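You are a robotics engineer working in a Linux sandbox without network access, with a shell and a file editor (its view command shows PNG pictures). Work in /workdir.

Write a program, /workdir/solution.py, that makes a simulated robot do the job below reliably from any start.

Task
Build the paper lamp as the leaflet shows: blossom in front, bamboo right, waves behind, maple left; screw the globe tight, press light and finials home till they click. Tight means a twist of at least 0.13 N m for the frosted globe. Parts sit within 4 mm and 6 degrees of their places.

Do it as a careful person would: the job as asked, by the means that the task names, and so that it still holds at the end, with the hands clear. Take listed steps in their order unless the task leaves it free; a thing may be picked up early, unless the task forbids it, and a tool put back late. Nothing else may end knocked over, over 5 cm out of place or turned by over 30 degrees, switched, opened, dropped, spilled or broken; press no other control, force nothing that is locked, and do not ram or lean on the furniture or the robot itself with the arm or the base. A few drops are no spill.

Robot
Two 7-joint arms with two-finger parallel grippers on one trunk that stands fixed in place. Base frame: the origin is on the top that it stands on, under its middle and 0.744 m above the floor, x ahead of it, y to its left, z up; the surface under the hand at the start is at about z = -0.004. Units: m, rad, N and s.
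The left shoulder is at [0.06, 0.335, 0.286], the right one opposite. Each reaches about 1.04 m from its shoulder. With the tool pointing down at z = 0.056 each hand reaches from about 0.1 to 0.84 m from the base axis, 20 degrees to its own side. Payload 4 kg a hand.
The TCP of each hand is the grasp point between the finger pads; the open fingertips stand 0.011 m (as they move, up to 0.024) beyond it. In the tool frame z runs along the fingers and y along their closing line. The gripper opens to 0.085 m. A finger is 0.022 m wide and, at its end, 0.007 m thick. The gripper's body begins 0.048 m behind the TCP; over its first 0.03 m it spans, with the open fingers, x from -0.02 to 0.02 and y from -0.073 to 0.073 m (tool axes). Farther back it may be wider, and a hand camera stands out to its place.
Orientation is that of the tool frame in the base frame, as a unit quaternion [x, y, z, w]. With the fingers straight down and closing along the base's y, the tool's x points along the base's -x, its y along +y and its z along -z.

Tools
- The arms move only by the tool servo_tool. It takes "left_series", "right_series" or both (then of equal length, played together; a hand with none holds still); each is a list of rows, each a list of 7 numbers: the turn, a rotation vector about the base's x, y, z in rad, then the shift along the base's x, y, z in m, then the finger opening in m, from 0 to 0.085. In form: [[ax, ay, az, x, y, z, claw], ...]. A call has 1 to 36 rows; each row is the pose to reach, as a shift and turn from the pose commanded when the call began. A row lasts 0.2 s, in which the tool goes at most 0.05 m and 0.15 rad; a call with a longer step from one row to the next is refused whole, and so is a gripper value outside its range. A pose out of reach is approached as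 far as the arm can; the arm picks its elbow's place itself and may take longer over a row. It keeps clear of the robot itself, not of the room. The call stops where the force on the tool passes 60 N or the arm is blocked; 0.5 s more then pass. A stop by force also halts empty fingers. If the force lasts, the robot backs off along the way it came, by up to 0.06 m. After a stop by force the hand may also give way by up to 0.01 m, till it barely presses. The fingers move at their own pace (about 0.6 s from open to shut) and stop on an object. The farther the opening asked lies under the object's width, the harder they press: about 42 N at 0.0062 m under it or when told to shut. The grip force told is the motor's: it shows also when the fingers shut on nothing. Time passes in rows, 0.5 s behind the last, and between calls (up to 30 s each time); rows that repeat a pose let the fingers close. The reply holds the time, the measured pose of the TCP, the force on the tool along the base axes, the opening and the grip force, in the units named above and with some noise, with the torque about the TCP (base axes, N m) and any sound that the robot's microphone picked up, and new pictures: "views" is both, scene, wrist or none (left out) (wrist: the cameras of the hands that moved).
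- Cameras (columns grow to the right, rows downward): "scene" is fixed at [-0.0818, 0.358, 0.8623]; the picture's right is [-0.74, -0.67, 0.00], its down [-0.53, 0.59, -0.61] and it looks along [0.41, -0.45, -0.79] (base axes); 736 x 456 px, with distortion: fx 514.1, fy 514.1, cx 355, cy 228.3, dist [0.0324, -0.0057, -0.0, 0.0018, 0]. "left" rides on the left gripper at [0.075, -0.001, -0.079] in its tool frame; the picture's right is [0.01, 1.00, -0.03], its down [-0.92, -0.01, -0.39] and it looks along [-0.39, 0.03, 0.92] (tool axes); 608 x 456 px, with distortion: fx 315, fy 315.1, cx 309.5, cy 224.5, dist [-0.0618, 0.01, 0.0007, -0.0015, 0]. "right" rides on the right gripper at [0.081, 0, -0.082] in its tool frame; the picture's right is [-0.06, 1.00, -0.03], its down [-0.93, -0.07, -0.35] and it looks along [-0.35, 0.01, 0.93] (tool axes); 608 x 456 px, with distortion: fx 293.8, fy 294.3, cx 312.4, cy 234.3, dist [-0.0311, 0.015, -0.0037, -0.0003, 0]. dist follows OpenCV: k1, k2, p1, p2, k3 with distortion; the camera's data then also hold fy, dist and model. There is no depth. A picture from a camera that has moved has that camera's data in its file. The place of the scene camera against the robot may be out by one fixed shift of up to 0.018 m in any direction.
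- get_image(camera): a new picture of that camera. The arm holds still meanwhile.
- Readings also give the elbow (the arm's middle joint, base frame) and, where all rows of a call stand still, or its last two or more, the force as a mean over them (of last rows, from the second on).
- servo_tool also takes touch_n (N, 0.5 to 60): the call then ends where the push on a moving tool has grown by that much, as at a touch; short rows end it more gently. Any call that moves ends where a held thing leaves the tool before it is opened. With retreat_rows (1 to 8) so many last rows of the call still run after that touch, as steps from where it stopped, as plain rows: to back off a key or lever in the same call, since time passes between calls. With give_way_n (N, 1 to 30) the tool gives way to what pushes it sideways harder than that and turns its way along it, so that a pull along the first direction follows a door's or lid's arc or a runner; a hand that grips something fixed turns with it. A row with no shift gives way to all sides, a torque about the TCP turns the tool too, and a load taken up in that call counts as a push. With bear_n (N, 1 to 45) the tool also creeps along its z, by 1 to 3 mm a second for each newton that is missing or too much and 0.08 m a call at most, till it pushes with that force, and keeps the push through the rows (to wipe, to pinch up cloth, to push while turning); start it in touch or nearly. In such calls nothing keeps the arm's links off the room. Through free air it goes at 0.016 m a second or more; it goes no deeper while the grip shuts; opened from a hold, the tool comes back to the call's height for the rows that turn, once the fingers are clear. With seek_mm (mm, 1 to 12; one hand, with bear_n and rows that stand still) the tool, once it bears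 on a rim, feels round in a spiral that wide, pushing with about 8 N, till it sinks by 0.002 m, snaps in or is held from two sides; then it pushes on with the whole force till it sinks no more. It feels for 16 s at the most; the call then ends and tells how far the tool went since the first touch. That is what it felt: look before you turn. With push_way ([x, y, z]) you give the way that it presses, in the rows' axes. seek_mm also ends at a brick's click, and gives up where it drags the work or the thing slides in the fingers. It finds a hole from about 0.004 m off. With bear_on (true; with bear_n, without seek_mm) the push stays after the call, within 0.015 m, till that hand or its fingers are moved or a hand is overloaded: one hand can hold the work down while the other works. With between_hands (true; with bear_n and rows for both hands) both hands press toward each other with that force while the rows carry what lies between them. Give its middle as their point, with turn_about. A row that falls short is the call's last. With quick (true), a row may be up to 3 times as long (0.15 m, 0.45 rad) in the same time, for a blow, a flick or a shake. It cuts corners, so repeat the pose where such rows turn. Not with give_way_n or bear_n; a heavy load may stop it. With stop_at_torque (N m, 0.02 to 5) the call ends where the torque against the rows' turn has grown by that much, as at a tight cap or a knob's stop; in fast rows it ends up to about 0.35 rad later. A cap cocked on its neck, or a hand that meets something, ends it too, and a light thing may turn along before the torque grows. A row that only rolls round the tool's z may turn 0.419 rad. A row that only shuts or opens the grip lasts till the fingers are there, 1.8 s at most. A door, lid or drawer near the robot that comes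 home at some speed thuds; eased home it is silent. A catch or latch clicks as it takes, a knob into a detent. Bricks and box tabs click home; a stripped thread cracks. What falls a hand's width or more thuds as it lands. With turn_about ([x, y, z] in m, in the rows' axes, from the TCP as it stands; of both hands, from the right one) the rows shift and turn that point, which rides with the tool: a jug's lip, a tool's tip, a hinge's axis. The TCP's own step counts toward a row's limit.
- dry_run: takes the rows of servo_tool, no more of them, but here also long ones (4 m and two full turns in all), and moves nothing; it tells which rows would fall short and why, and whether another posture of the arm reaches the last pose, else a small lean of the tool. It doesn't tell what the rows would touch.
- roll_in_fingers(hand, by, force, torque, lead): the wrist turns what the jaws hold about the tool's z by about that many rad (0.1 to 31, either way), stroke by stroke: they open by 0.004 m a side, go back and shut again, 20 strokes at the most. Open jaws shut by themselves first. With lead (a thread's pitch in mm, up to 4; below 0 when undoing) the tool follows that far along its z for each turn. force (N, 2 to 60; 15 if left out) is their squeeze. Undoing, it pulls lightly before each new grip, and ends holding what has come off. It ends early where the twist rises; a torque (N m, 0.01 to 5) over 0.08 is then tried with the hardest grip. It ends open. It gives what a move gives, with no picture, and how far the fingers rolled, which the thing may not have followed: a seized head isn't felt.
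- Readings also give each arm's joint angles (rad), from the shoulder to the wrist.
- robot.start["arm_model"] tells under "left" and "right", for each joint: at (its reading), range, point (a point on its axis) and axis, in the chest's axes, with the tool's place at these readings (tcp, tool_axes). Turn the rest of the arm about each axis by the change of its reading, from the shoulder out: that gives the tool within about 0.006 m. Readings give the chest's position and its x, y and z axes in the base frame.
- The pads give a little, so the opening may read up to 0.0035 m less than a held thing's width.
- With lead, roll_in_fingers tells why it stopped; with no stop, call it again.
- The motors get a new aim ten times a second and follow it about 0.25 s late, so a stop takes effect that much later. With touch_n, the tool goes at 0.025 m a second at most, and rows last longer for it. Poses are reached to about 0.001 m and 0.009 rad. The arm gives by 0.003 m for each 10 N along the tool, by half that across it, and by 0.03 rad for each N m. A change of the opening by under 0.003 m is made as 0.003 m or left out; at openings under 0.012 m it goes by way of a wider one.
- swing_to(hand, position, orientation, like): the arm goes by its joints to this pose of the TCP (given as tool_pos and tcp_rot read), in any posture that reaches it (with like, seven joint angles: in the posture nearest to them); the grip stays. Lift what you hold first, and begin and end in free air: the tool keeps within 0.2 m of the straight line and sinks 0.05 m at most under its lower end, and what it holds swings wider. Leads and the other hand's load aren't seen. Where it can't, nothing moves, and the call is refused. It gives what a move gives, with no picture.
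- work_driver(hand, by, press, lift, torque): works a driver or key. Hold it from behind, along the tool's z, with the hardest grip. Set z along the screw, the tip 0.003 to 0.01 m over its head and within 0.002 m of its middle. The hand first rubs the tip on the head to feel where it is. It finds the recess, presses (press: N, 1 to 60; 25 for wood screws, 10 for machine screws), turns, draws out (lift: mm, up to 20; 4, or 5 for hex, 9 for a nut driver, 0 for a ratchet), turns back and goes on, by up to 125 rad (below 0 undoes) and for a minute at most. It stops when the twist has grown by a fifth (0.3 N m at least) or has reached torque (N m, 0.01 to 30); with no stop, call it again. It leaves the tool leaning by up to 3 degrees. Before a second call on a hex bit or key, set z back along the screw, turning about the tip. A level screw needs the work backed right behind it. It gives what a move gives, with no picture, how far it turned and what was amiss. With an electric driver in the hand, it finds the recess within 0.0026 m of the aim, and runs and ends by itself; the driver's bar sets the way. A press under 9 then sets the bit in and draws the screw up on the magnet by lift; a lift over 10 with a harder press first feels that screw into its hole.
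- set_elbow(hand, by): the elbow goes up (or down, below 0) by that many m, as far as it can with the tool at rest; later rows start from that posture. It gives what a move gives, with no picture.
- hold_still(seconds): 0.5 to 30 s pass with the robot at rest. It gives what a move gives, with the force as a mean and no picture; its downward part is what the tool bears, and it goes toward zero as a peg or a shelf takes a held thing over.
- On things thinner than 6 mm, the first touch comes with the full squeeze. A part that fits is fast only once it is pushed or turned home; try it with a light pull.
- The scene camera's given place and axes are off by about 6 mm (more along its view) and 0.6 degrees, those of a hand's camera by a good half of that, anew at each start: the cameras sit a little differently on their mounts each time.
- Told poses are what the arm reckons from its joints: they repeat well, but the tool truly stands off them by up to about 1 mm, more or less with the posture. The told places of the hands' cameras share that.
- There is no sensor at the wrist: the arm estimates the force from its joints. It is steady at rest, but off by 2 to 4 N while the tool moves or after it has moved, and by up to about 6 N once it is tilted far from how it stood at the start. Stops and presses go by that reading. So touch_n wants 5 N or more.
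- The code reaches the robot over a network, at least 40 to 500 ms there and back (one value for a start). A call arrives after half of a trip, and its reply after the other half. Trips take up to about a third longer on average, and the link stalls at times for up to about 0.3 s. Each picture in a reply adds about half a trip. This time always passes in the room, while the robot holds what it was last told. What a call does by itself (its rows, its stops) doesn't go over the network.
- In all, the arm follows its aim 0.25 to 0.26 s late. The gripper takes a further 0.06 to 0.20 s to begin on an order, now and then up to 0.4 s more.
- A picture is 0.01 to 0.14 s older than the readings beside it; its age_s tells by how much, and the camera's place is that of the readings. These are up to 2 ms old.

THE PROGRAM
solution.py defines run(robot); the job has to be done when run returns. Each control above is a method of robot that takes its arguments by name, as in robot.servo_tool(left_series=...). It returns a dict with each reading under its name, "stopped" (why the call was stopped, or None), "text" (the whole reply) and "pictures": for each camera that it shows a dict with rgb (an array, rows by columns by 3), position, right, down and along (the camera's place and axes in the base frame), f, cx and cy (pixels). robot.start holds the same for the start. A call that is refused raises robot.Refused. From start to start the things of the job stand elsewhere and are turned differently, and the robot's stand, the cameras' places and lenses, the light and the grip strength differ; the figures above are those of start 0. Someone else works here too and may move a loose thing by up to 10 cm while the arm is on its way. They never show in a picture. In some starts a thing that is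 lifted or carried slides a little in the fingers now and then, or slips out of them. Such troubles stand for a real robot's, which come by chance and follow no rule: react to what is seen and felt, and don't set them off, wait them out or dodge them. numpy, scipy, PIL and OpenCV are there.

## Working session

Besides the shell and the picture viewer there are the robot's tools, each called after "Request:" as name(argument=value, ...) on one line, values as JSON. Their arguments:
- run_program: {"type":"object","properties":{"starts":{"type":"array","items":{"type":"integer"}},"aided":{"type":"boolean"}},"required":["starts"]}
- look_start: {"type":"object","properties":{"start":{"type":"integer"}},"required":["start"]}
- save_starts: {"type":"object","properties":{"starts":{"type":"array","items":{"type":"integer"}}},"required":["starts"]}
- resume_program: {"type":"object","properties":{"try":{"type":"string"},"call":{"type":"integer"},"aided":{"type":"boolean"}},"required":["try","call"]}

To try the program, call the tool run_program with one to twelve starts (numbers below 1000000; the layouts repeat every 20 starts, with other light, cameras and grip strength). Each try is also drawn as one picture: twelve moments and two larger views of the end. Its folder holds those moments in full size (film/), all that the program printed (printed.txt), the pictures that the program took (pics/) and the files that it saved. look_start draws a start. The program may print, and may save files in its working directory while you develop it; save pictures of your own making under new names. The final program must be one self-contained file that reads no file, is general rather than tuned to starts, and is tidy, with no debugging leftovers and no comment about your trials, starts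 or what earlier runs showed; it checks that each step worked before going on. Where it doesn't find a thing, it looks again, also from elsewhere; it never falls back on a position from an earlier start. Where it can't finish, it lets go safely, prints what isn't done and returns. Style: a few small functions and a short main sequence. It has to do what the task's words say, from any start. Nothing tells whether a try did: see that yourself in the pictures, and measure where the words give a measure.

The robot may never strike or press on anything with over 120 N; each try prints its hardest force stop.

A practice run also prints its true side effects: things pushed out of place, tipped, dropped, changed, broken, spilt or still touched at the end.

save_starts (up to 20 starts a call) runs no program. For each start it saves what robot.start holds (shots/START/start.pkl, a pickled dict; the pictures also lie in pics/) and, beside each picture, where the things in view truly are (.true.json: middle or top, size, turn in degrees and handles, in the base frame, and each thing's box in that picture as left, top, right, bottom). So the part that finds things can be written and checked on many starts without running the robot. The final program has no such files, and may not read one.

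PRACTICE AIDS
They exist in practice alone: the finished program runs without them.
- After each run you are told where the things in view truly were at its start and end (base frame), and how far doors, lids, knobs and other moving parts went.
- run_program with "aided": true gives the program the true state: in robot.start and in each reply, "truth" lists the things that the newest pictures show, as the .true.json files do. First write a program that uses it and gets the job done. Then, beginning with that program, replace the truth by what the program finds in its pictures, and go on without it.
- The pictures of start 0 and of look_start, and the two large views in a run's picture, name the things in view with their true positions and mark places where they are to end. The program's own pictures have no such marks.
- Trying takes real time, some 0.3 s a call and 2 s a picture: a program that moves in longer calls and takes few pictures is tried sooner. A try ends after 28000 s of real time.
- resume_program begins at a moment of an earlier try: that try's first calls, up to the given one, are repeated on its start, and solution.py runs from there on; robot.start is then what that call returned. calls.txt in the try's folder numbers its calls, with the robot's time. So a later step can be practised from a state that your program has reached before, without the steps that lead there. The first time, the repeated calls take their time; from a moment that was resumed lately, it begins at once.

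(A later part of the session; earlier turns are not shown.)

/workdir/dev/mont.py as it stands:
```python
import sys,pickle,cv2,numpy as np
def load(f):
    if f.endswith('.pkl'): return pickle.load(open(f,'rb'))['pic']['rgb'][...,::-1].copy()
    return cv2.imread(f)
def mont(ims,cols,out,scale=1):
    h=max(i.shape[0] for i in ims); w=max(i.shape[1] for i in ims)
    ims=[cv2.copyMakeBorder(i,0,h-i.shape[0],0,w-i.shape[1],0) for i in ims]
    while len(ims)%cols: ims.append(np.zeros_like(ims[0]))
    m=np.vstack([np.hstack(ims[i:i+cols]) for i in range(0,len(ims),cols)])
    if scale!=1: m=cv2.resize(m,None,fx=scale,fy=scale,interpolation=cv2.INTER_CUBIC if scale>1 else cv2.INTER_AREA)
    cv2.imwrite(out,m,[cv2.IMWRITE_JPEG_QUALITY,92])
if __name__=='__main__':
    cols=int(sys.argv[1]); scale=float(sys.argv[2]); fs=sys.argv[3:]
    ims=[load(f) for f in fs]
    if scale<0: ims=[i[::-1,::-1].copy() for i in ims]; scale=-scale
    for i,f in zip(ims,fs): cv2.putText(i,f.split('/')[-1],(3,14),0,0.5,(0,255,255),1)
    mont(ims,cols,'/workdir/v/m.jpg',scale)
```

```bash
cd /workdir/dev; cat e_bench.py
```

```text
# ---------------------------------------------------------------- what is where

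INKS = {"blossom": -18, "bamboo": 125, "waves": -118, "maple": 13}
SURE, FOOT_PLATE = 0.3, 0.055


def cells(points):
    """Rows and columns of points in the maps of the bench."""
    i, j = np.moveaxis((points[..., :2] / CELL + (100.5, 400.5)).astype(int), -1, 0)
    return i.clip(0, 500), j.clip(0, 800)


def footprint(corners):
    return cv2.convexHull(np.int32(np.transpose(cells(corners)[::-1])))


class Bench:
    """The arms, the loose parts and the lamp as far as it is built."""

    def __init__(self, robot):
        self.arms = [Arm(robot, "left"), Arm(robot, "right")]
        self.loose, self.built, self.holders, self.parked, self.failed_at, self.ghosts = [], {}, [], [], [], []
        self.base = self.scale = self.kinds = None
        self.grid = ground((0.3, 0), (0.5, 0.8), CELL, 0)
        self.grain = np.zeros((*self.grid.shape[:2], 2), np.float32)
        self.area = np.zeros(self.grid.shape[:2], np.uint8)

    def others(self, *parts):
        return [p for p in [self.base, *self.built.values(), *self.loose] if p not in parts]

    def spare(self, name):
        return [part for part in self.loose if part.kind.name == name]

    def mm(self, *v):
        return vec(*v) * self.scale / 1000

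    def clear_height(self, arm):
        """The TCP's height at which the hand and its load pass over everything."""
        top = max([0.19] + [part.pose(2 * part.kind.middle)[2] for part in self.built.values()])
        return top + 0.045 + (arm.load.kind.grip[2] if arm.load else 0)

    def park(self, arm):
        if arm not in self.parked:
            arm.travel(Pose((0.28, 0.56 * arm.sign, 0.38), down(1.5 * arm.sign)), 0.34)
            self.parked.append(arm)

    def clear_hands(self):
        for arm in self.arms:
            self.park(arm)

    def travel(self, arm, goal, opening=None):
        for other in self.arms:
            if other is not arm:
                self.park(other)
        self.parked = [other for other in self.parked if other is not arm]
        arm.travel(goal, self.clear_height(arm), opening)

    def look_round(self, arm, point, height, stands):
        """Views of a point from stands, each a bearing and an offset."""
        return self.look_from(arm, [arm.over(point, bearing, height, offset) for bearing, *offset in stands], OPEN)

    def find_base(self, arm):
        """Finds the lamp base and calibrates the arm's camera on it."""
        for bearing, y in ((0.7, 0.05), (2.5, -0.1), (4.5, 0.2)):
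            views = self.look_round(arm, vec(0.3, y * arm.sign, 0), 0.4, [(bearing, 0, 0)])
            match, pose, scale = spot_base(views[0])
            if match < 0.6:
                continue
            stands = [(0.8, 0.04, 0.12), (2.3, 0.04, -0.12), (3.9, 0.04, 0.12), (5.4, 0.04, -0.12)]
            views += self.look_round(arm, pose.p, 0.25, stands)
            told = arm.mount
            mount_from_pads(arm, views)
            pose, scale, quality = calibrate(arm, views, pose, scale)
            log("base", arm.side, match, pose.p, scale, quality)  #dbg
            if quality > 0.8:
                ring = pose(np.array(circle(0.033, 0.03)) * scale)
                arm.wood = np.median(hue(np.concatenate([view.colours(ring)[view.shows(ring)] for view in views])), 0)
                self.scale = self.scale or scale
                self.kinds = self.kinds or kit_kinds(scale)
                self.base = Part(self.kinds["base"], pose)
                return views
            arm.mount = told
        raise Mishap("the lamp base was not found")

    def find_near(self, kind, views, point, half):
        """The likeliest part of a kind round a point; far places count less, as do those that have misled before."""
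        def prior(points):
            weight = 1 / (1 + (length((points - point)[..., :2]) / (min(half, 0.22) if kind.stuff == "white" else 0.4))**6)
            return weight * 0.6**sum(length((points - ghost)[..., :2]) < 0.025 for ghost in self.ghosts)

        return find(kind, views, ground(point, (half, half), CELL, self.base.pose.p[2] + TRAY), self.others(), prior=prior)

    def side_of(self, arm):
        return self.base.pose.p + (0.04, 0.23 * arm.sign, 0)

    def survey(self):
        """Looks over both sides of the base and notes the parts there, and where the top is plain."""
        for arm in self.arms:
            arm.rise(0.38)
        for arm, names in zip(self.arms[::-1], (("panel", "slat"), ("post", "frame", "globe", "light", "finial"))):
            views = self.find_base(arm)
            views += self.look_round(arm, self.side_of(arm), 0.28, [(5.2, -0.02, 0), (3.1, -0.02, 0), (1.0, -0.02, 0)])
            for name in names:
                for _ in range(self.kinds[name].count):
                    self.notice(self.find_near(self.kinds[name], views, self.side_of(arm), 0.3), views)
            for view in views:
                self.note_grain(view)
        cv2.fillConvexPoly(self.area, footprint(np.concatenate([part.corners for part in self.others()])), 1)
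        self.holders = [Part(self.kinds["holder"], part.pose) for part in self.spare("post")]
        np.savez_compressed("maps.npz", grain=self.grain.astype(np.float16), area=self.area)  #dbg

    def notice(self, part, views, least=0.17):
        log("notice", part.kind.name, part.middle, part.upright, part.score, dbg_err(part))  #dbg
        if part.score > least:
            part.ink = ink(part, views, self.others())
            self.loose.append(part)
        return part.score > least

    def note_grain(self, view):
        """Adds up how sharp the edges are that a view shows on the top: rims, holders and foreign things."""
        clear = view.clear.copy()
        for part in self.others():
            for corners in part.shape.corners:
                view.paint(clear, part.pose(corners), 0)
        clear = cv2.erode(clear, np.ones((7, 7)))
        sharp = np.minimum(cv2.morphologyEx(np.log(view.image[..., 1]), cv2.MORPH_GRADIENT, np.ones((3, 3))), 0.6)
        self.grain += sample(np.dstack([sharp * clear, clear]), view.project(self.grid + UP * (self.base.pose.p[2] + 2 * TRAY)))

    def heights(self, *left_out, added=()):
        """Maps of the heights that a hand must keep above, and of those that it had better keep above."""
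        table = self.base.pose.p[2]
        hard = np.full(self.area.shape, table, np.float32)
        for arm in self.arms:
            hard[np.abs(self.grid - arm.shoulder)[..., :2].max(-1) < FOOT_PLATE] = 0.001
        parts = [*self.others(*left_out), *self.holders, *added]
        solids = [part.pose(corners) for part in parts for corners in part.shape.corners]
        for corners in sorted(solids, key=lambda c: c[:, 2].max()):
            cv2.fillConvexPoly(hard, footprint(corners), corners[:, 2].max())
        rough = self.grain[..., 0] > 0.22 * (self.grain[..., 1] + 0.1)
        abroad = cv2.distanceTransform(1 - self.area, cv2.DIST_L2, 5) * CELL
        soft = np.maximum(hard, table + np.maximum(0.02 * rough, np.clip(2.5 * (abroad - 0.05), 0, 0.27)))
        return hard, cv2.dilate(soft, np.ones((7, 7)))

    def free_spots(self, soft, room):
        """Places on the top with this much free room round them, the roomiest first."""
        free = cv2.distanceTransform(np.uint8(soft < self.base.pose.p[2] + 0.01), cv2.DIST_L2, 5) * CELL
        spots = []
        while free.max() > room and len(spots) < 10:
            spots.append(self.grid[np.unravel_index(free.argmax(), free.shape)])
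            free[length(self.grid - spots[-1]) < 0.05] = 0
        return [spot + UP * (self.base.pose.p[2] + TRAY) for spot in spots]

    def refit(self, part, views):
        """The part where the views show it: as before, or else close by."""
        others = self.others(part)
        floor = ground(part.middle, [0.005 + part.shape.size[0]] * 2, CELL, part.corners[:, 2].min())
        steps = self.base.pose.p[2] + vec(0, TRAY) - part.corners[:, 2].min()
        floors = () if part.kind.period else steps[np.abs(steps) > TRAY / 2]
        same = polish(settle(part, views, others), views, others, floors)
        near = find(part.kind, views, floor, others, floors)
        log("refit", part.kind.name, same.score, (same.middle - part.middle) * 1000, near.score, (near.middle - part.middle) * 1000, near.upright, dbg_err(same))  #dbg
        return near if near.score > 1.15 * same.score else same

    def fit_lamp(self, views, guess):
        """The base as the views show it, with all that is built on it, from a guess of its pose."""
        base, *built = (Part(p.kind, guess @ self.base.pose.inv @ p.pose) for p in (self.base, *self.built.values()))
        base.pose, riders = guess, [part for part in built if part.kind.name in ("post", "panel", "frame", "finial")]
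        return fit(base, views, (0.002, 0.002, 0.0001, 0, 0, 0.03), [base, *built, *self.loose], riders=riders)

    def check_lamp(self, views):
        """Corrects where the lamp is; where it fits badly, it may have been turned or pushed farther."""
        seen = self.fit_lamp(views, self.base.pose)
        if seen.score < (0.45 if len(self.built) < 4 else 0.12):
            moves = [(0, 0, 0, 0, 0, yaw) for yaw in np.arange(-0.7, 0.8, 0.1)] + [(*way, 0, 0, 0) for way in circle(0.007, 0, n=8)]
            rival = best_of([self.fit_lamp(views, self.base.pose.nudged(vec(*move))) for move in moves])
            log("  rival", seen.score, rival.score, (rival.pose.p - seen.pose.p) * 1000, rotvec(rival.pose.R @ seen.pose.R.T))  #dbg
            if rival.score > max(1.4 * seen.score, 0.25):
                seen = self.fit_lamp(views, rival.pose)
        log("  base", seen.score, (seen.pose.p - self.base.pose.p) * 1000, dbg_err(seen), np.degrees(rotvec(seen.pose.R)[2]))  #dbg
        if seen.score > 0.12:
            for part in self.built.values():
                part.pose = seen.pose @ self.base.pose.inv @ part.pose
            self.base.pose = seen.pose

    def look_from(self, arm, poses, opening=None):
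        """Views from those of the poses that the arm can take high enough up."""
        views = []
        for pose in (arm.above(pose, self.clear_height(arm)) for pose in poses):
            if arm.posture(pose) is not None:
                self.travel(arm, pose, opening)
                views.append(arm.look())
        return views

    def search(self, kind, near, least=0.17):
        """Whether one more part of a kind is found: near a point first, then over both sides of the base."""
        own = min(self.arms, key=lambda arm: length(near - arm.shoulder))
        places = [(own, near, 0.16)] + [(arm, self.side_of(arm), 0.3) for arm in sorted(self.arms, key=lambda a: a is not own)]
        forms, found = [form for name, form in self.kinds.items() if name.split()[-1] in kind.name], []
        for arm, point, half in places:
            views = self.look_round(arm, point, half, [(bearing, 0, 0) for bearing in (0.8, 2.4, 3.9, 5.5)])
            found += [(self.find_near(form, views, point, half), views) for form in forms if views]
            if any(part.score > SURE for part, _ in found):
                break
        part, views = max(found, key=lambda f: f[0].score, default=(Part(kind, Pose(), 0), []))
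        part.just_seen = part.score > SURE
        return self.notice(part, views, least)


# ---------------------------------------------------------------- choosing a grip

SLACK = 0.012
MOST_LEAN = {"light": 0.3, "globe": 0.05, "post": 0.3, "slat": 0.15, "panel": 0.3, "frame": 0.3, "finial": 0.3}
Grip = collections.namedtuple("Grip", "tool width cost")
Plan = collections.namedtuple("Plan", "cost arm grip start end", defaults=[np.inf] + [None] * 4)


def grips(kind):
    """Tool poses in a part's frame: across it at many angles, and a round part also end to end."""
    offsets = {"slat": (0, -0.03, 0.03), "flat slat": (-0.03, 0.03)}.get(kind.name, (0,))
    for angle, depth, offset in itertools.product(np.radians(np.arange(-150, 151, 7.5)), kind.depths, offsets):
        tool = Pose(kind.grip + X * offset, down(0, Y * angle)) @ Pose(UP * (depth - fingertip(kind.width)))
        yield Grip(tool, kind.width, 400 * (kind.depths[0] - depth) + 100 * abs(offset))
    if not kind.period:
        width = kind.shape.size[2]
        yield Grip(Pose(kind.middle, down(0, X * np.pi / 2)) @ Pose(UP * (0.007 - fingertip(width))), width, 6)


def crowding(tool, width, maps, floor):
    """How badly the hand would fit in at this pose."""
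    points = tool(hand_points(width + SLACK, width))
    at, z = cells(points), points[:, 2]
    hits, risk = np.sum(z < np.maximum(maps[0][at], floor)), np.maximum(maps[1][at] - z, 0)
    return np.cbrt(np.sum(risk > 0)) + (risk.max() / 0.03)**2 + (25 + hits) * (hits > 0)


def best_hold(bench, arm, kind, poses, grip, maps, most_lean=1.1):
    """The least cost of a grip on a part in any of these poses, and that pose."""
    options, height = [], bench.clear_height(arm) + kind.grip[2]
    for pose in poses:
        tool = pose @ grip.tool
        lean, roll = np.arccos(np.clip(-tool.R[2, 2], -1, 1)), abs(tool.R[2, 1])
        if lean < most_lean and roll < 0.35:
            floor = pose(np.concatenate(kind.shape.corners))[:, 2].min() + 0.0003
            alike = vec(*(tool.R[:, 1] @ old.R[:, 1] for old in bench.failed_at if length((old.p - tool.p)[:2]) < 0.02))
            awkward = 4 * lean + 8 * roll + 5 * np.sum(alike > 0.7) + 3 * np.sum(alike < -0.7)
            options.append((crowding(tool, grip.width, maps, floor) + awkward, pose, tool))
    for cost, pose, tool in sorted(options, key=lambda option: option[0]):
        if cost < 150 and all(arm.posture(p, 0.08) is not None for p in (tool, arm.above(tool, height))):
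            return cost, pose
    return np.inf, None


def cheapest(ways):
    return min(ways, key=lambda way: way.cost)


def spins(pose, step):
    return [pose @ Pose(R=turn(UP * yaw)) for yaw in np.arange(0, 6.28, step or np.pi / 12)]


def resting(kind, spots, tilt=0):
    return [pose @ kind.tipped(tilt) for spot in spots for pose in spins(Pose(spot), np.pi / 8)]


def plan(bench, part, targets, maps, most_lean=1.1, end_maps=None):
    """The cheapest way to carry a part to one of the target poses in one grip."""
    kind, pose, starts, best = part.kind, part.pose, [], Plan()
    if not kind.period and not part.upright:
        pose = pose @ Pose(R=turn(UP * np.arctan2(pose.R[2, 1], pose.R[2, 0])))
    for arm, grip in itertools.product(bench.arms, grips(kind)):
        if max(-target.R[2] @ grip.tool.R[:, 2] for target in targets) > np.cos(most_lean):
            cost, start = best_hold(bench, arm, kind, spins(pose, kind.period), grip, maps)
            starts.append(Plan(cost + grip.cost + 4 * length(part.middle - arm.shoulder), arm, grip, start))
    for way in sorted(starts, key=lambda way: way.cost):
        if way.cost < best.cost:
            more, end = best_hold(bench, way.arm, kind, targets, way.grip, end_maps or maps, most_lean)
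            if way.cost + more < best.cost:
                best = way._replace(cost=way.cost + more, end=end)
    return best


def plan_turn(bench, part, spots, maps):
    """The cheapest way to lay a lying part on one of the spots so that a hand can then stand it up."""
    kind, best = part.kind, Plan()
    slant = min(grips(kind), key=lambda grip: length(grip.tool.R[:, 2] - (0.7, 0, -0.7)) - 1e-3 * grip.cost)
    for spot, arm in itertools.product(spots, bench.arms):
        more, target = best_hold(bench, arm, kind, resting(kind, [spot], 90), slant, maps)
        if more + 25 < best.cost:
            way = plan(bench, part, spins(target, np.pi / 2), maps)
            best = cheapest([best, way._replace(cost=way.cost + more + 15)])
    return best


def plan_aside(bench, part, spots, maps, tilt=0, end_maps=None):
    """The cheapest way to carry a part to one of the spots and leave it there with a tilt."""
    way = plan(bench, part, resting(part.kind, spots, tilt), maps, end_maps=end_maps) if spots else Plan()
    return way._replace(cost=way.cost + (70 if tilt else 5))


def plan_next(bench, part, goal):
    """The next carry: straight to the goal, or else to a free spot where the part can be gripped anew."""
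    kind, maps = part.kind, bench.heights(part)
    ways = [plan(bench, part, spins(goal, kind.period), maps, MOST_LEAN[kind.name])]
    spots = bench.free_spots(maps[1], kind.shape.size[0] / 2)
    if ways[0].cost > 20:
        ways.append(plan_aside(bench, part, spots, maps))
    if cheapest(ways).cost > 35 and not part.upright:
        ways.append(plan_turn(bench, part, spots, maps))
    if cheapest(ways).cost > 80 and not part.upright:
        ways.append(plan_aside(bench, part, spots, maps, np.degrees(np.arccos(part.pose.R[2, 2]))))
    return cheapest(ways)


def plan_ahead(bench, slat):
    """What is gained by moving a slat aside before the lamp's posts stand in the way, and how to move it."""
    posts = [Part(bench.kinds["post"], bench.base.pose @ Pose(bench.mm(50 * a, 50 * b, 10))) for a, b in CORNERS]
    between = bench.heights(slat, added=posts)
    spots = bench.free_spots(between[1], slat.shape.size[0] / 2)
    later = plan_aside(bench, slat, spots, bench.heights(*bench.spare("slat"), *bench.spare("post"), added=posts))
    now = plan_aside(bench, slat, spots, bench.heights(slat), end_maps=between)
    return min(later.cost, 150) - now.cost, now
```

```bash
cd /workdir/dev; ./ov 037 700; cat lg ov
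```

```text
725: 
730:  #23 !light was not where it had been; #104 !slat was not where it had been;
731:  #39 REFUSED; #67 REFUSED; #163 !finial slipped out of fingers; #174 !fingers met something beside finial; #184 !fingers met something beside finial; #196 !finial was not found; #208 !finial was not found; #220 !finial was not found;
732:  #153 !finial was not where it had been;
733: #50 rival 0.446 0.446;#56 rival 0.448 0.461;#57 rival 0.449 0.449;
734:  #30 !globe was not where it had been; #184 !finial was not where it had been;
735:  #84 !slat was not where it had been; #135 ~panel did not bear where it should; #144 ~panel caught on a post; #146 ~panel caught on a post; #148 ~panel caught on a post; #150 ~panel caught on a post; #152 ~panel caught on a post; #152 !panel caught on a post; #155 !panel lies differently; #160 ~panel caught on a post; #162 ~panel caught on a post; #164 ~panel caught on a post; #166 ~panel caught on a post; #168 ~panel caught on a post; #168 !panel caught on a post; #174 ~panel caught on a post; #176 ~panel caught on a post; #178 ~panel caught on a post; #180 ~panel caught on a post; #182 ~panel caught on a post; #182 !panel caught on a post; #188 ~panel caught on a post; #190 ~panel caught o
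736:  #23 REFUSED;
737:  #34 !globe slipped out of fingers; #42 REFUSED; #103 !slat slipped out of fingers; #182 !finial was not found; #196 !finial was not where it had been; #208 !finial was not found; #220 !finial was not found; #232 !finial was not found; #244 !finial was not found;
738: #56 rival 0.435 0.439;#57 rival 0.436 0.439; #89 ~slat caught on a post; #133 ~panel caught on a post;
739:  #33 !globe lies differently; #147 !frame slipped out of fingers;
740:  #32 REFUSED; #72 !slat slipped out of fingers;
#!/bin/bash
# lg run/start [regex]  : compact log
f=/workdir/runs/${1/\//_start}/log.txt
grep -E "${2:-.}" $f | sed -e 's/stopped in row [0-9]* ([a-z]* hand): the force on the tool changed.*/TOUCH/; s/stopped in row [0-9]* ([a-z]* hand): /STOP /; s/the [a-z]* tool went since the first touch/went/; s/; the commanded pose.*//; s/\([[ -]\)0\./\1./g' | cut -c1-190
#!/bin/bash
# ov run : mishaps per start
for d in /workdir/runs/$1_start*; do echo -n "${d##*start}: "; grep -E "MISHAP|RETRY|REFUSED|rival" $d/log.txt | awk '$3=="rival"{print $2,$3,$4,$5;next}{$1="";print}' | sed 's/MISHAP /!/; s/RETRY /~/; s/the //g; s/ did not get where it should/ NOGO/' | uniq | tr '\n' ';' | cut -c1-${2:-420}; echo; done | grep .
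```

```bash
cd /workdir/dev; ./lg 037/731 | awk '/STEP.*finial/{p=1} p' | cut -c1-170 | head -90
```

```text
1376 #143 STEP ('finial', 0)
1376 #143 PLAN finial [.280 -.013 .013] 9.129 right [.0 .0 -1.0] .000 -> [.298 -.258 .163]
1390 #143 swing [-.5 .0 .3 1.5 .0 1.7 2.5] [.8 .2 .0 1.6 -.0 1.3 -2.8]
1410 #145 refit finial .530 [-.106 -.255 .654] .530 [-.1 -.4 1.0] True -
1414 #146 refit finial .528 [-.2 -.2 -.8] .524 [-.2 .0 -1.3] True -
1421 #146   grip .019 [-.7 .1 .3] [.5 -.6 1.9]
1430 #147   base .194 [-1.0 .0 .0] err[-.8 -.2 .8] -8.926
1432 #148   base .210 [1.0 -.3 .0] err[.2 -.5 .9] -9.054
1432 #148   load finial [-1.0 .0 1.0] -
1438 #148   sink 0 [.000 .000] [.0 -.3 -7.7]
1439 #148    > r [.300 -.258 .188] F [.5 .0 2.6] TOUCH
1439 #148   lower [1.3 -.1 1.2]
1441 #148    > r [.298 -.258 .186] F [-.1 -.7 25.4] heard: snap
1441 #148   press 25 [298.2 -257.5 186.3] [-.1 -.7 25.4] True
1450 #150   base .244 [.017 .497 .036] err[.3 -.0 .9] -9.177
1450 #150 BUILT finial [.360 .261 .189 .085] [-.240 .067 .116] - cpu 90.684
1450 #150 STATE 3 call 584
1450 #150 STEP ('finial', 1)
1450 #150 PLAN finial [.229 .075 .014] 9.294 left [.0 .0 -1.0] .000 -> [.313 -.164 .163]
1457 #150 swing [1.0 -.1 .4 1.7 .0 1.6 -.5] [-.8 .0 .0 1.5 .0 1.7 2.5]
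1475 #152 refit finial .614 [-.655 .282 -.379] .619 [-.664 .383 -.626] True -
1479 #153 refit finial .596 [-.5 .3 -1.1] .594 [-.6 .5 -1.6] True -
1486 #153   grip .019 [-.6 -.5 1.6] [-.8 2.0 5.2]
1493 #154   base .215 [-.178 -.557 .023] err[.1 -.6 .9] -9.324
1496 #155   base .254 [.018 .356 .042] err[.1 -.2 1.0] -9.271
1496 #155   load finial [-.5 .0 1.5] -
1501 #155   sink 0 [.000 .000] [-.5 .6 -6.8]
1503 #155    > l [.314 -.166 .189] F [2.2 3.6 -1.0] TOUCH
1503 #155   lower [.3 -1.9 2.0]
1505 #155    > l [.313 -.165 .188] F [2.7 4.5 24.9] heard: snap
1505 #155   press 25 [312.8 -165.0 187.8] [2.7 4.5 24.9] True
1514 #157   base .261 [-.223 -.294 .018] err[-.1 -.5 1.0] -9.373
1514 #157 BUILT finial [.467 .296 .190 .092] [-.069 .247 .067] - cpu 95.403
1514 #157 STATE 2 call 613
1514 #157 STEP ('finial', 2)
1514 #157 PLAN finial [.414 -.013 .014] 20.610 right [.4 .0 -.9] 2.520 -> [.420 -.240 .004]
1537 #159 swing [.9 .4 .2 1.4 -.1 1.4 .1] [.7 .4 .0 1.4 .0 1.3 -1.9]
1548 #160 swing [.7 .4 .0 1.4 -.0 1.3 -1.9] [1.1 .3 .0 1.6 .4 1.1 1.8]
1564 #162 refit finial .370 [3.2 -.5 -.2] .375 [3.2 -.4 -.1] True -
1571 #163 refit finial .384 [3.1 -.7 .1] .390 [3.3 -.6 .0] True -
1581 #163   grip .018 [-.159 -.185 .351] [2.3 .0 1.4]
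1587 #163 swing [1.0 .2 .0 1.7 .4 1.0 2.0] [.5 .4 .0 1.5 .3 1.6 .7]
1593 #163    > r [.424 -.232 .137] F [1.2 .2 2.1] heard: thud|STOP the held thing left the tool
1593 #163 MISHAP the finial slipped out of the fingers
1593 #164 END []
1593 #164 STEP ('finial', 2)
1613 #168 notice finial [.398 -.397 .011] False .433 -
1613 #168 PLAN finial [.398 -.397 .011] 27.621 right [1.0 .0 -.0] .000 -> [.422 -.200 .013]
1640 #173 refit finial .339 [-.4 -3.0 .9] .463 [-3.1 -2.9 .5] False -
1644 #174 refit finial .467 [-3.2 -2.9 .5] .481 [-3.2 -3.0 .9] False -
1650 #174    > r [.395 -.400 .043] F [1.2 .6 2.1] TOUCH
1650 #174 MISHAP the fingers met something beside the finial
1650 #174 STEP ('finial', 2)
1671 #178 notice finial [.394 -.399 .012] False .321 -
1671 #178 PLAN finial [.394 -.399 .012] 33.145 right [.0 1.0 -.0] 6 -> [.424 -.230 .013]
1707 #183 refit finial .550 [-.068 -.307 -.151] .556 [-.123 -.311 .021] False -
1711 #184 refit finial .603 [-.048 -.254 .235] .620 [.011 -.219 .232] False -
1717 #184    > r [.395 -.399 .043] F [.9 .3 2.1] TOUCH
1717 #184 MISHAP the fingers met something beside the finial
1717 #184 STEP ('finial', 2)
1792 #194 swing [1.5 .2 .7 1.5 -.1 1.5 .9] [.9 .2 .0 1.5 .0 1.4 -.7]
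1804 #196 notice finial [.490 -.372 .014] False .065 -
1804 #196 MISHAP the finial was not found
1804 #196 STEP ('finial', 2)
1815 #196 swing [1.1 .2 .2 1.4 -.0 1.6 -2.3] [-.8 .0 .0 1.5 .0 1.7 2.5]
1908 #208 notice finial [.228 -.325 .012] False .076 -
1908 #208 MISHAP the finial was not found
1908 #208 STEP ('finial', 2)
1919 #208 swing [1.0 .2 .1 1.4 -.0 1.6 -2.3] [-.8 .0 .0 1.5 .0 1.7 2.5]
2010 #220 notice finial [.225 -.325 .014] False .066 -
2010 #220 MISHAP the finial was not found
2021 #220 swing [1.0 .2 .1 1.4 -.0 1.6 -2.3] [-.8 .0 .0 1.5 .0 1.7 2.5]
```

```bash
cd /workdir/dev; ./lg 037/731 'notice.*finial' | head; echo; ./lg 037/737 'finial' | cut -c1-170| head -60
```

```text
102 #14 notice finial [.280 -.013 .013] True .526 -
102 #14 notice finial [.229 .075 .014] True .623 -
102 #14 notice finial [.414 -.013 .014] True .432 -
102 #14 notice finial [.479 .082 .013] False .042 -
1613 #168 notice finial [.398 -.397 .011] False .433 -
1671 #178 notice finial [.394 -.399 .012] False .321 -
1804 #196 notice finial [.490 -.372 .014] False .065 -
1908 #208 notice finial [.228 -.325 .012] False .076 -
2010 #220 notice finial [.225 -.325 .014] False .066 -

94 #16 notice finial [.232 .233 .013] True .555 -
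94 #16 notice finial [.257 .112 .013] True .483 -
94 #16 notice finial [.361 .100 .013] True .565 -
94 #16 notice finial [.517 .073 .012] False .054 -
1282 #161 STEP ('finial', 0)
1282 #161 PLAN finial [.257 .112 .013] 8.815 left [.0 .0 -1.0] .000 -> [.352 -.116 .165]
1290 #163 refit finial .690 [1.1 .1 -.1] .709 [1.1 .1 -.4] True -
1293 #164 refit finial .637 [1.2 .2 -1.5] .629 [1.2 .2 -1.7] True -
1319 #166   load finial [.000 .000 -.500] -
1333 #168 BUILT finial [.338 .189 .174 .075] [-.225 .255 .144] - cpu 91.977
1333 #168 STEP ('finial', 1)
1333 #168 PLAN finial [.361 .100 .013] 10.004 left [.0 .0 -1.0] .000 -> [.325 -.025 .165]
1338 #170 refit finial .415 [.309 -.431 -.238] .455 [.473 -.452 -.231] True -
1342 #171 refit finial .443 [.468 -.344 -.460] .423 [.2 -.4 -.8] True -
1357 #173   load finial [-.500 .000 .001] -
1371 #175 BUILT finial [.397 .225 .194 .074] [-.070 .156 .186] - cpu 97.430
1371 #175 STEP ('finial', 2)
1371 #175 PLAN finial [.232 .233 .013] 10.680 right [.0 .0 -1.0] .000 -> [.260 -.144 .165]
1401 #177 refit finial .623 [2.5 -.3 .5] .612 [2.5 -.5 .9] True -
1403 #178 refit finial .582 [2.4 -.1 -.6] .604 [2.4 .0 -1.1] True -
1424 #180   load finial [-.5 .0 -2.0] -
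1438 #182 BUILT finial [.298 .137 .116 .076] [.016 .274 -.023] - cpu 99.705
1438 #182 STEP ('finial', 3)
1438 #182 MISHAP the finial was not found
1438 #182 STEP ('finial', 3)
1507 #194 notice finial [.211 .003 .010] True .208 -
1507 #194 PLAN finial [.211 .003 .010] 12.598 left [.3 .0 -1.0] 1.000 -> [.234 -.053 .165]
1518 #196 refit finial .030 [-1.4 2.3 -.7] .014 [-1.4 2.3 -.9] True -
1518 #196 MISHAP the finial was not where it had been
1518 #196 STEP ('finial', 3)
1602 #208 notice finial [.447 -.583 .014] False .115 -
1602 #208 MISHAP the finial was not found
1602 #208 STEP ('finial', 3)
1683 #220 notice finial [.211 .003 .011] True .118 -
1683 #220 MISHAP the finial was not found
1683 #220 STEP ('finial', 3)
1790 #232 notice finial [.211 .003 .009] True .118 -
1790 #232 MISHAP the finial was not found
1790 #232 STEP ('finial', 3)
1883 #244 notice finial [.211 .003 .010] True .124 -
1883 #244 MISHAP the finial was not found
```

```bash
cd /workdir/dev; cat sv.py h.py; ls ../runs/037_start737 | head -20 | tr '\n' ' '; ls ../runs/037_start737/film
```

```text
# sv.py cols out run:n[:size[:what]] ...   what: load | part index | none ; size 0 = whole picture; trailing ! = no overlay
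from h import *
cols,out=map(int,sys.argv[1:3]); ims=[]; run=None
for a in sys.argv[3:]:
    bare=a.endswith('!'); p=a.rstrip('!').split(':'); run=p[0].replace('/','_start') or run; v=lv(run,int(p[1])); size=float(p[2]) if len(p)>2 else 0
    items=[] if bare else [(q.shape,q.pose) for q in v.parts]+[(q.shape,q.pose,(255,0,255)) for q in v.load]
    c=None
    if size:
        c=v.tool(UP*0.015)
        if len(p)>3: c=v.parts[int(p[3])].middle if p[3].lstrip('-').isdigit() else vec(*map(float,p[3].split(',')))
    im=overlay(v,items,c,size,out)
    if not size and out!=456: im=cv2.resize(im,(out*4//3,out),interpolation=cv2.INTER_AREA)
    cv2.putText(im,f'{run[9:]}:{p[1]}',(3,12),0,0.4,(0,255,255),1); ims.append(im)
mont(ims,cols,'/workdir/v/m.jpg')
# offline harness
import sys,pickle,glob,os,time
sys.path.insert(0,'/workdir/dev')
for _f in sorted(glob.glob('/workdir/dev/[a-g]_*.py')): exec(compile(open(_f).read(),_f,'exec'))
from mont import mont
np.set_printoptions(precision=2, suppress=True, linewidth=200)
class FakeArm: mount=None; load=None
def load_view(arm,f):
    d=pickle.load(open(f,'rb')); pic=d['pic']; arm.tool=Pose(d['p'],d['R']); arm.width=d['w']
    cam=Pose(pic['position'],Rotation.from_matrix(np.array([pic['right'],pic['down'],pic['along']]).T).as_matrix())
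    if arm.mount is None: arm.mount=arm.tool.inv@cam
    v=View(arm,pic); v.truth=d['truth']; v.name=f; v.told=arm.tool.inv@cam; return v
def tr(v,n): return [t for t in v.truth if n in t['name']]
def calibrated(d,side,redo=False):
    arm=FakeArm(); c=f'{d}/{side}_cal.cache'
    if os.path.exists(c) and not redo:
        m,b,s,q=pickle.load(open(c,'rb')); arm.mount=Pose(*m); return arm,Pose(*b),s,q
    vs=[load_view(arm,f) for f in sorted(glob.glob(f'{d}/{side}cal*.pkl')+glob.glob(f'{d}/{side}over.pkl'))]
    t=tr(vs[-1],'lamp base')[0]; mount_from_pads(arm,vs)
    b,s,q=calibrate(arm,vs,Pose([*t['centre'][:2],-0.004],turn(UP*wrap(np.radians(t['yaw']+2),np.pi/2))),t['size'][0]/.138*1.02)
    pickle.dump(((arm.mount.p,arm.mount.R),(b.p,b.R),s,q),open(c,'wb')); return arm,b,s,q
def overlay(v,items,centre=None,size=0.08,out=400):
    if centre is None: z=1; o=np.zeros(2); im=v.lens['rgb'][...,::-1]
    else:
        h=size/2*v.lens['f']/v.camera.inv(centre)[2]; o=v.project(centre)-h; z=out/2/h
        im=cv2.warpAffine(v.lens['rgb'][...,::-1].copy(),np.c_[np.eye(2)*z,-o*z],(out,out),flags=cv2.INTER_CUBIC)
    im=(255*(im/255.)**.7).astype(np.uint8).copy()
    for sh,pose,*col in items:
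        P,_=sh.outline(pose.inv(v.camera.p)); outer=np.ones(len(P),bool)
        if len(P) and hasattr(v,'parts') and not col: P=P[v.shows(pose(P),[q for q in v.parts if q.pose is not pose])]
        for u,k in zip((v.project(pose(P))-o)*z,outer): cv2.circle(im,(int(u[0]*8),int(u[1]*8)),8 if centre is not None else 4,col[0] if col else (0,255,0) if k else (255,255,0),-1,cv2.LINE_AA,3)
    return im
SETS=sorted(glob.glob('/workdir/runs/003*')+glob.glob('/workdir/runs/007*'))
def backproject(v,uv,z):
    P=vec(0.3,0,z); L=v.lens; d=v.camera.R@vec((uv[0]-L['cx'])/L['f'],(uv[1]-L['cy'])/L['f'],1); P=v.camera.p+d*(z-v.camera.p[2])/d[2]
    for _ in range(5):
        u=v.project(P); J=np.c_[v.project(P+X*1e-4)-u,v.project(P+Y*1e-4)-u]/1e-4; P[:2]+=np.linalg.solve(J,np.array(uv)-u)
    return P
def all_views(d,side):
    arm,b,s,q=calibrated(d,side)
    return arm,b,s,{os.path.basename(f)[1:-4]:load_view(arm,f) for f in sorted(glob.glob(f'{d}/{side}*.pkl'))}
def true_parts(views):
    out=[]
    for v in views:
        for t in v.truth:
            k=[k for k in('base','light','globe','finial','post','slat','panel','frame') if k in t['name']]
            if k and not any(o[0]==k[0] and length(vec(*o[2]['centre'])-t['centre'])<0.005 for o in out):
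                out.append((k[0],Pose([*t['centre'][:2],t['foot_top_z'][0]],turn(UP*np.radians(t['yaw']))),t))
    return out
def set_wood(arm,views,b,s):
    P=b(np.array(circle(33,30,n=24))*s/1000); arm.wood=np.median(hue(np.concatenate([v.colours(P)[v.shows(P)] for v in views])),0)
_K={}
def lv(run,n):
    d=pickle.load(open(f'/workdir/runs/{run}/v{n}.pkl','rb')); arm=FakeArm(); arm.tool=Pose(d['p'],d['R']); arm.width=d['w']; arm.mount=Pose(*d['mount']); arm.wood=d['wood']; arm.side=d['side']
    K=None
    if d['scale']: K=_K.get(d['scale']) or _K.setdefault(d['scale'],kit_kinds(d['scale']))
    mk=lambda p: Part(K[p[0]],Pose(p[1],p[2]))
    arm.load=d['load'] and mk(d['load'])
    v=View(arm,dict(d['pic'],rgb=cv2.imdecode(d['jpg'],1)[...,::-1].copy())); v.truth=d['truth']; v.parts=[mk(p) for p in d['parts']]; v.nbuilt=d['nbuilt']; v.K=K; v.d=d
    return v
def dbg_read(a): pass
def log(*a): pass
class Rb: start=pickle.load(open('/workdir/shots/0/start.pkl','rb'))
def bench_at(run,n):
    B=Bench(Rb); v=lv(run,n); B.base=v.parts[0]; B.scale=v.d['scale']; B.kinds=v.K
    B.built={(p.kind.name,i):p for i,p in enumerate(v.parts[1:1+v.nbuilt])}; B.loose=v.parts[1+v.nbuilt:]; B.area[:]=1
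    f=f'/workdir/runs/{run}/maps.npz'
    if os.path.exists(f): m=np.load(f); B.grain=m['grain'].astype(np.float32); B.area=m['area']
    return B,v
def dbg_err(p): return ''
def survey_views(run,side='left'):
    out=[]
    for n in range(1,19):
        if not os.path.exists(f'/workdir/runs/{run}/v{n}.pkl'): break
        v=lv(run,n)
        if any(p.kind.name=='post' for p in v.parts): break
        out.append(v)
    n=len(out)+1; first=lv(run,n); own=next((w for w in (lv(run,k) for k in range(n,n+150) if os.path.exists(f'/workdir/runs/{run}/v{k}.pkl')) if w.arm.side==side),None)
    if own is None: return None,None
    vs=[v for v in out if v.arm.side==side]
    for v in vs: v.arm.mount,v.arm.wood=own.arm.mount,own.arm.wood
    return vs,first
RUNS=[os.path.basename(d) for d in sorted(glob.glob('/workdir/runs/01[78]*')+glob.glob('/workdir/runs/02[1-9]*')+glob.glob('/workdir/runs/0[3-9]*')) if os.path.exists(d+'/v17.pkl') and os.path.exists(d+'/v1.pkl')]
def plain_view(run,n,like,side='left',width=0.085):
    """View from an unaided run's pics/, with the calibration of a debug view of the same start."""
    import json
    C=lambda d: Pose(d['position'],Rotation.from_matrix(np.array([d['right'],d['down'],d['along']]).T).as_matrix())
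    f=f'/workdir/runs/{run}/pics/{n:03d}_{side}'; d=json.load(open(f+'.json')); arm=copy.copy(like.arm); arm.load=None
    arm.tool=C(d)@(like.tool.inv@C(like.lens)).inv; arm.width=width
    return View(arm,dict(d,rgb=cv2.imread(f+'.png')[...,::-1].copy()))
calls.txt film film.png log.txt maps.npz pics printed.txt solution.py state1.pkl state10.pkl state11.pkl state12.pkl state13.pkl state14.pkl state15.pkl state16.pkl state17.pkl state18.pkl state19.pkl state2.pkl 00_0s.png
01_35s.png
02_85s.png
03_178s.png
04_270s.png
05_425s.png
06_640s.png
07_969s.png
08_1145s.png
09_1349s.png
10_1672s.png
11_1910s.png
```

```bash
cd /workdir/dev; python sv.py 3 456 037/737:9 037/737:14 037/737:15 037/737:16 037/731:12 037/731:13
```

```text
(no output)
```

View /workdir/v/m.jpg

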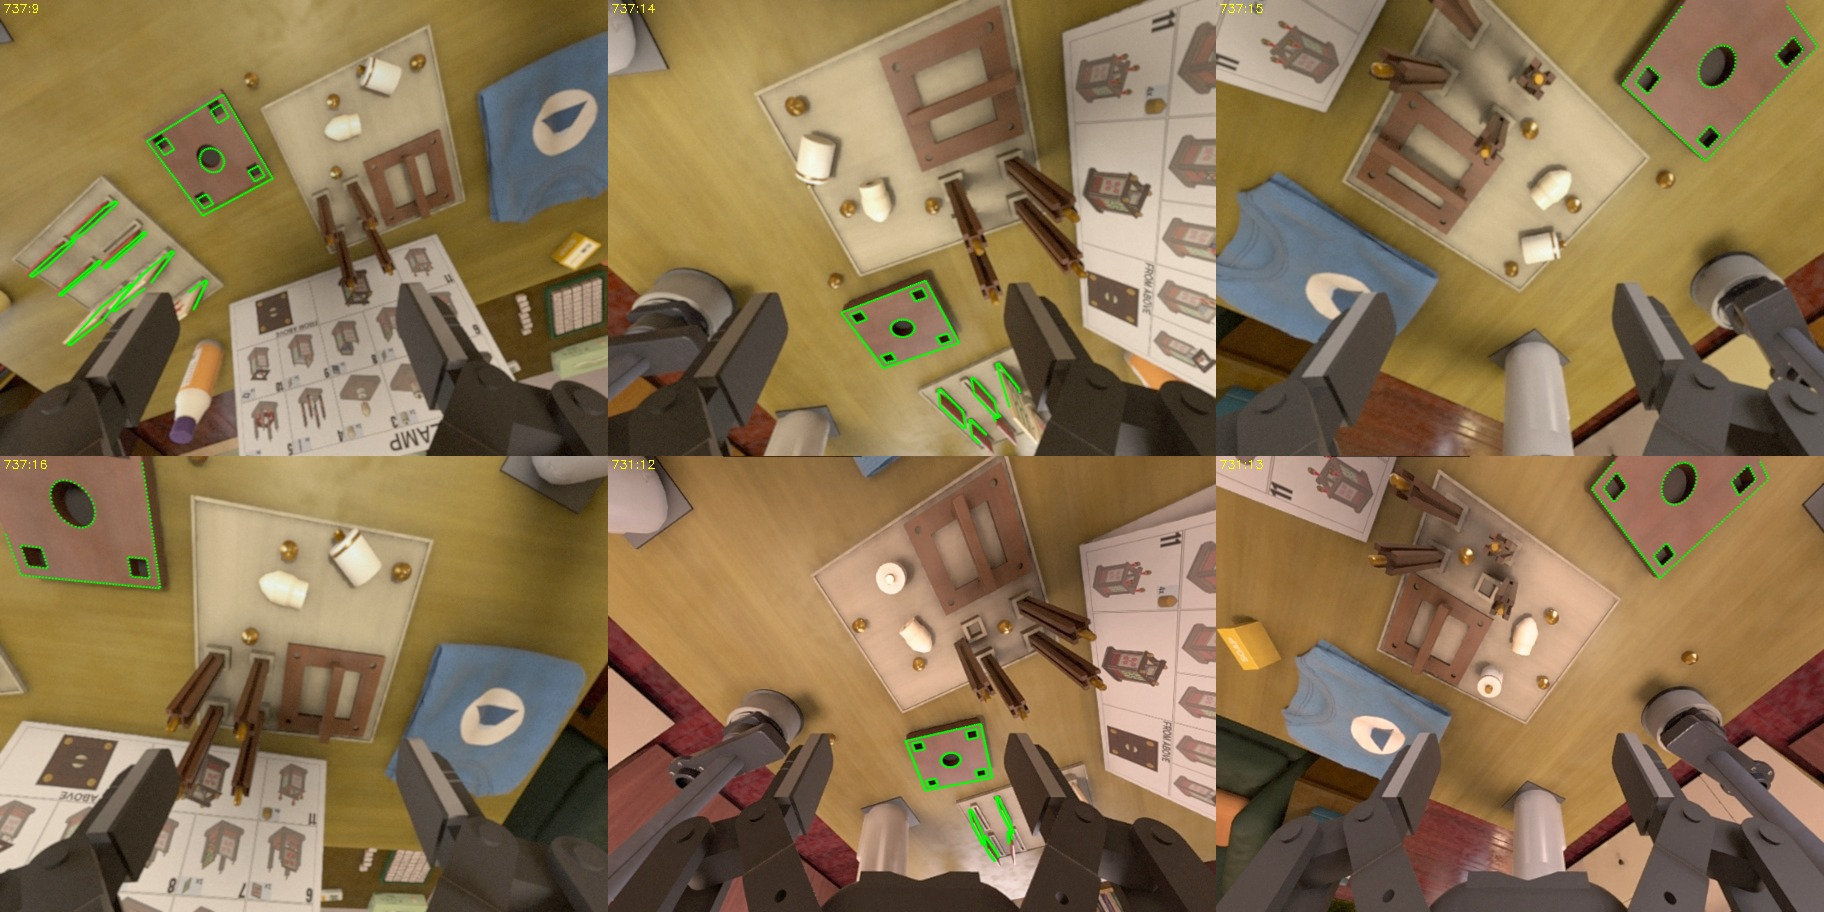

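View /workdir/runs/037_start737/film/11_1910s.png

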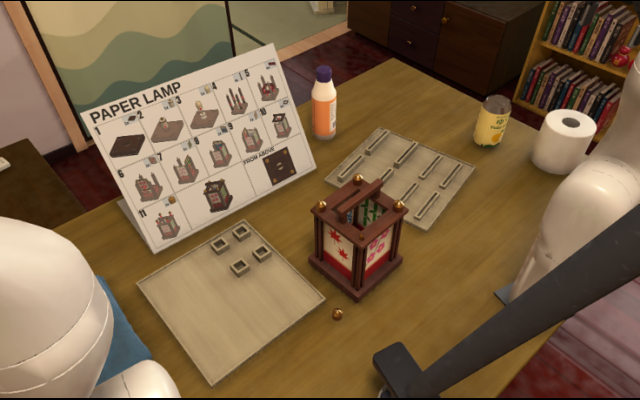

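```bash
cd /workdir; cd dev; sed -n 1,135p b_vis.py; cat t_maps.py
```

```text
# ---------------------------------------------------------------- shapes

def block(size, z, x=0.0, y=0.0):
    """Corners of a box that stands at height z, in mm."""
    return [(x + a * size[0] / 2, y + b * size[1] / 2, z + c * size[2]) for a in (-1, 1) for b in (-1, 1) for c in (0, 1)]


def circle(r, z, x=0.0, y=0.0, n=20):
    a = (np.arange(n) + 0.5) * 2 * np.pi / n
    r = r / np.cos(np.pi / n) ** (1 if n == 4 else 0.5)
    return [(x + r * np.cos(t), y + r * np.sin(t), z) for t in a]


def turned(*profile):
    return [c for r, z in profile for c in circle(r, z)]


class Shape:
    """A part as convex solids and the rims of its holes, with points along all their edges."""

    def __init__(self, scale, solids, rims=(), least=1):
        self.scale, self.planes, self.corners, rows = scale, [], [], []

        def edge(a, b, n1, n2, rim):
            n = max(least, round(length(b - a) / 0.003))
            rows.extend(np.r_[a + (b - a) * f, unit(b - a), n1, n2, rim] for f in (np.arange(n) + 0.5) / n)

        for corners in solids:
            hull = ConvexHull(np.array(corners) * scale / 1000)
            self.corners.append(hull.points)
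            self.planes.append(np.unique(hull.equations.round(7), axis=0))
            for i, neighbours in enumerate(hull.neighbors):
                for k, j in enumerate(neighbours):
                    n1, n2 = hull.equations[[i, j], :3]
                    if i < j and n1 @ n2 < 0.9999:
                        edge(*hull.points[np.delete(hull.simplices[i], k)], n1, n2, 0)
        for rim in rims:
            rim = np.array(rim) * scale / 1000
            for a, b in zip(rim, np.roll(rim, -1, 0)):
                edge(a, b, UP if a[2] else -UP, np.cross(UP, unit(b - a)), 1)
        rows = np.array(rows)
        self.points, self.along, self.n1, self.n2 = np.split(rows[:, :12], 4, axis=1)
        self.rim = rows[:, 12] > 0
        self.size = np.ptp(np.concatenate(self.corners), axis=0)

    def first_hit(self, eye, rays):
        """How far each ray from the eye goes before it meets the shape."""
        first = np.full(len(rays), np.inf)
        for planes in self.planes:
            slope = rays @ planes[:, :3].T
            t = -(planes[:, :3] @ eye + planes[:, 3]) / np.where(np.abs(slope) < 1e-9, 1e-9, slope)
            enter, leave = np.where(slope < -1e-9, t, 0).max(1), np.where(slope >= -1e-9, t, np.inf).min(1)
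            first = np.where(enter < leave, np.minimum(first, enter), first)
        return first

    def gap(self, points):
        """About how far the points lie outside the shape."""
        return np.min([(points @ planes[:, :3].T + planes[:, 3]).max(-1) for planes in self.planes], 0)

    def outline(self, eye):
        """The edge points that show as an outline from the eye, and their outward ways."""
        ray = unit(self.points - eye)
        f1, f2 = (self.n1 * ray).sum(1), (self.n2 * ray).sum(1)
        keep = np.where(self.rim, f1 < -0.55, f1 * f2 < 0)
        points, ray, rim = self.points[keep], ray[keep], self.rim[keep]
        out = np.cross(ray, self.along[keep])
        slant = length(out)
        out = unit(out) * np.sign((out * (self.n2[keep] + self.n1[keep] * ~rim[:, None])).sum(1))[:, None]
        beside = points + np.where(rim[:, None], self.n1[keep], out) * 0.0006 - eye
        behind = self.first_hit(eye, unit(beside)) - length(beside)
        keep = (behind > np.where(rim, 0, 0.004)) & (slant > 0.2)
        return points[keep], out[keep]


CORNERS = [(1, -1), (1, 1), (-1, -1), (-1, 1)]


def base_shape(scale):
    holes = [circle(9.5, 30, 50 * a, 50 * b, n=4) for a, b in CORNERS] + [circle(18.55, 30, n=36)]
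    shape = Shape(scale, [block((137.8, 137.8, 30), 0)], holes + [circle(68.9, 30, n=4)[::-1]])
    shape.n2[~shape.rim] = shape.n1[~shape.rim]
    return shape


# ---------------------------------------------------------------- seeing

def sample(image, uv):
    uv = uv.astype(np.float32)
    return cv2.remap(image, uv[..., 0], uv[..., 1], cv2.INTER_LINEAR, borderMode=cv2.BORDER_REPLICATE)


def hue(colour):
    return np.log(colour[..., :2] / colour[..., 1:])


# Ranges of log red/green and log green/blue against the base's wood, and of log brightness against the picture.
STUFFS = {
    "wood": [(-0.5, 0.7), (-0.6, 1.2), (-9, 0.5)],
    "shaded wood": [(-0.45, 0.7), (-0.6, 1.2), (-9, -0.6)],
    "brass": [(-0.45, 0.9), (0.8, 9), (-9, 9)],
    "white": [(-1.6, -0.4), (-1.2, 0.4), (0.7, 9)],
    "pale": [(-1.2, -0.1), (-0.9, 0.9), (-0.3, 9)],
    "red": [(0.35, 9), (-0.7, 9), (-9, 9)],
}
# Stuffs that stand out from the tray: in which channel, over what width at most (m), and how much brighter (log).
CONTRASTS = {"white": (2, 0.048, 0.55), "pale": (1, 0.015, 0.3), "wood": (1, 0.06, -0.6)}


class View:
    """A picture of a hand camera, in linear light."""

    def __init__(self, arm, picture):
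        self.arm, self.tool, self.width, self.lens = arm, arm.tool, arm.width, picture
        self.load = [Part(arm.load.kind, arm.tool @ arm.load.pose)] if arm.load else []
        self.image = cv2.GaussianBlur((picture["rgb"] / np.float32(255)) ** 2.2, (0, 0), 0.7) + 0.001
        self.level = np.median(self.image[:300:4, ::4, 1])
        self.clear = np.pad(np.ones(np.subtract(self.image.shape[:2], 8), np.float32), 4)
        tip, gap = fingertip(self.width), self.width / 2
        levels = [(0.0125, gap - 0.001, gap + 0.012, tip + 0.001), (0.0125, gap - 0.001, gap + 0.018, tip - 0.034),
                  (0.021, gap, gap + 0.034, tip - 0.04), (0.021, 0.008, 0.075, -0.06), (0.03, -0.01, 0.075, -0.061),
                  (0.05, -0.01, 0.075, -0.07)]
        for side, pair in itertools.product((-1, 1), zip(levels, levels[1:])):
            corners = [(a * x, side * y, z) for x, *ys, z in pair for y in ys for a in (-1, 1)]
            self.paint(self.clear, self.tool(corners), 0)

    @property
    def camera(self):
        return self.tool @ self.arm.mount

    def from_tool(self):
        """The same picture with the tool's frame as the world."""
        view = copy.copy(self)
        view.tool, view.load = Pose(), []
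from h import *
ims=[]
for a in sys.argv[1:]:
    run,n=a.split(':'); run=run.replace('/','_start')
    B,v=bench_at(run,int(n))
    hard,soft=B.heights()
    t=B.base.pose.p[2]
    im=np.dstack([np.clip((soft-t)/0.1,0,1)*200+55*(soft>t+0.01),np.clip((hard-t)/0.1,0,1)*155+100*(hard>t+0.001),B.area*60]).astype(np.uint8)
    for s in B.free_spots(soft,0.018): i,j=cells(s); cv2.circle(im,(int(j),int(i)),4,(0,0,255),-1)
    for s in ((0,0,0),(.06,.335,0),(.06,-.335,0)): i,j=cells(vec(*s)); cv2.circle(im,(int(j),int(i)),22,(255,255,255),1)
    im=im[60:440,130:670][::-1,::-1]; ims.append(np.ascontiguousarray(im))
    sc=cv2.imread(sorted(glob.glob(f'/workdir/runs/{run}/film/*'))[0]); ims.append(cv2.resize(sc,(540,380)))
mont(ims,2,'/workdir/v/m.jpg')
```

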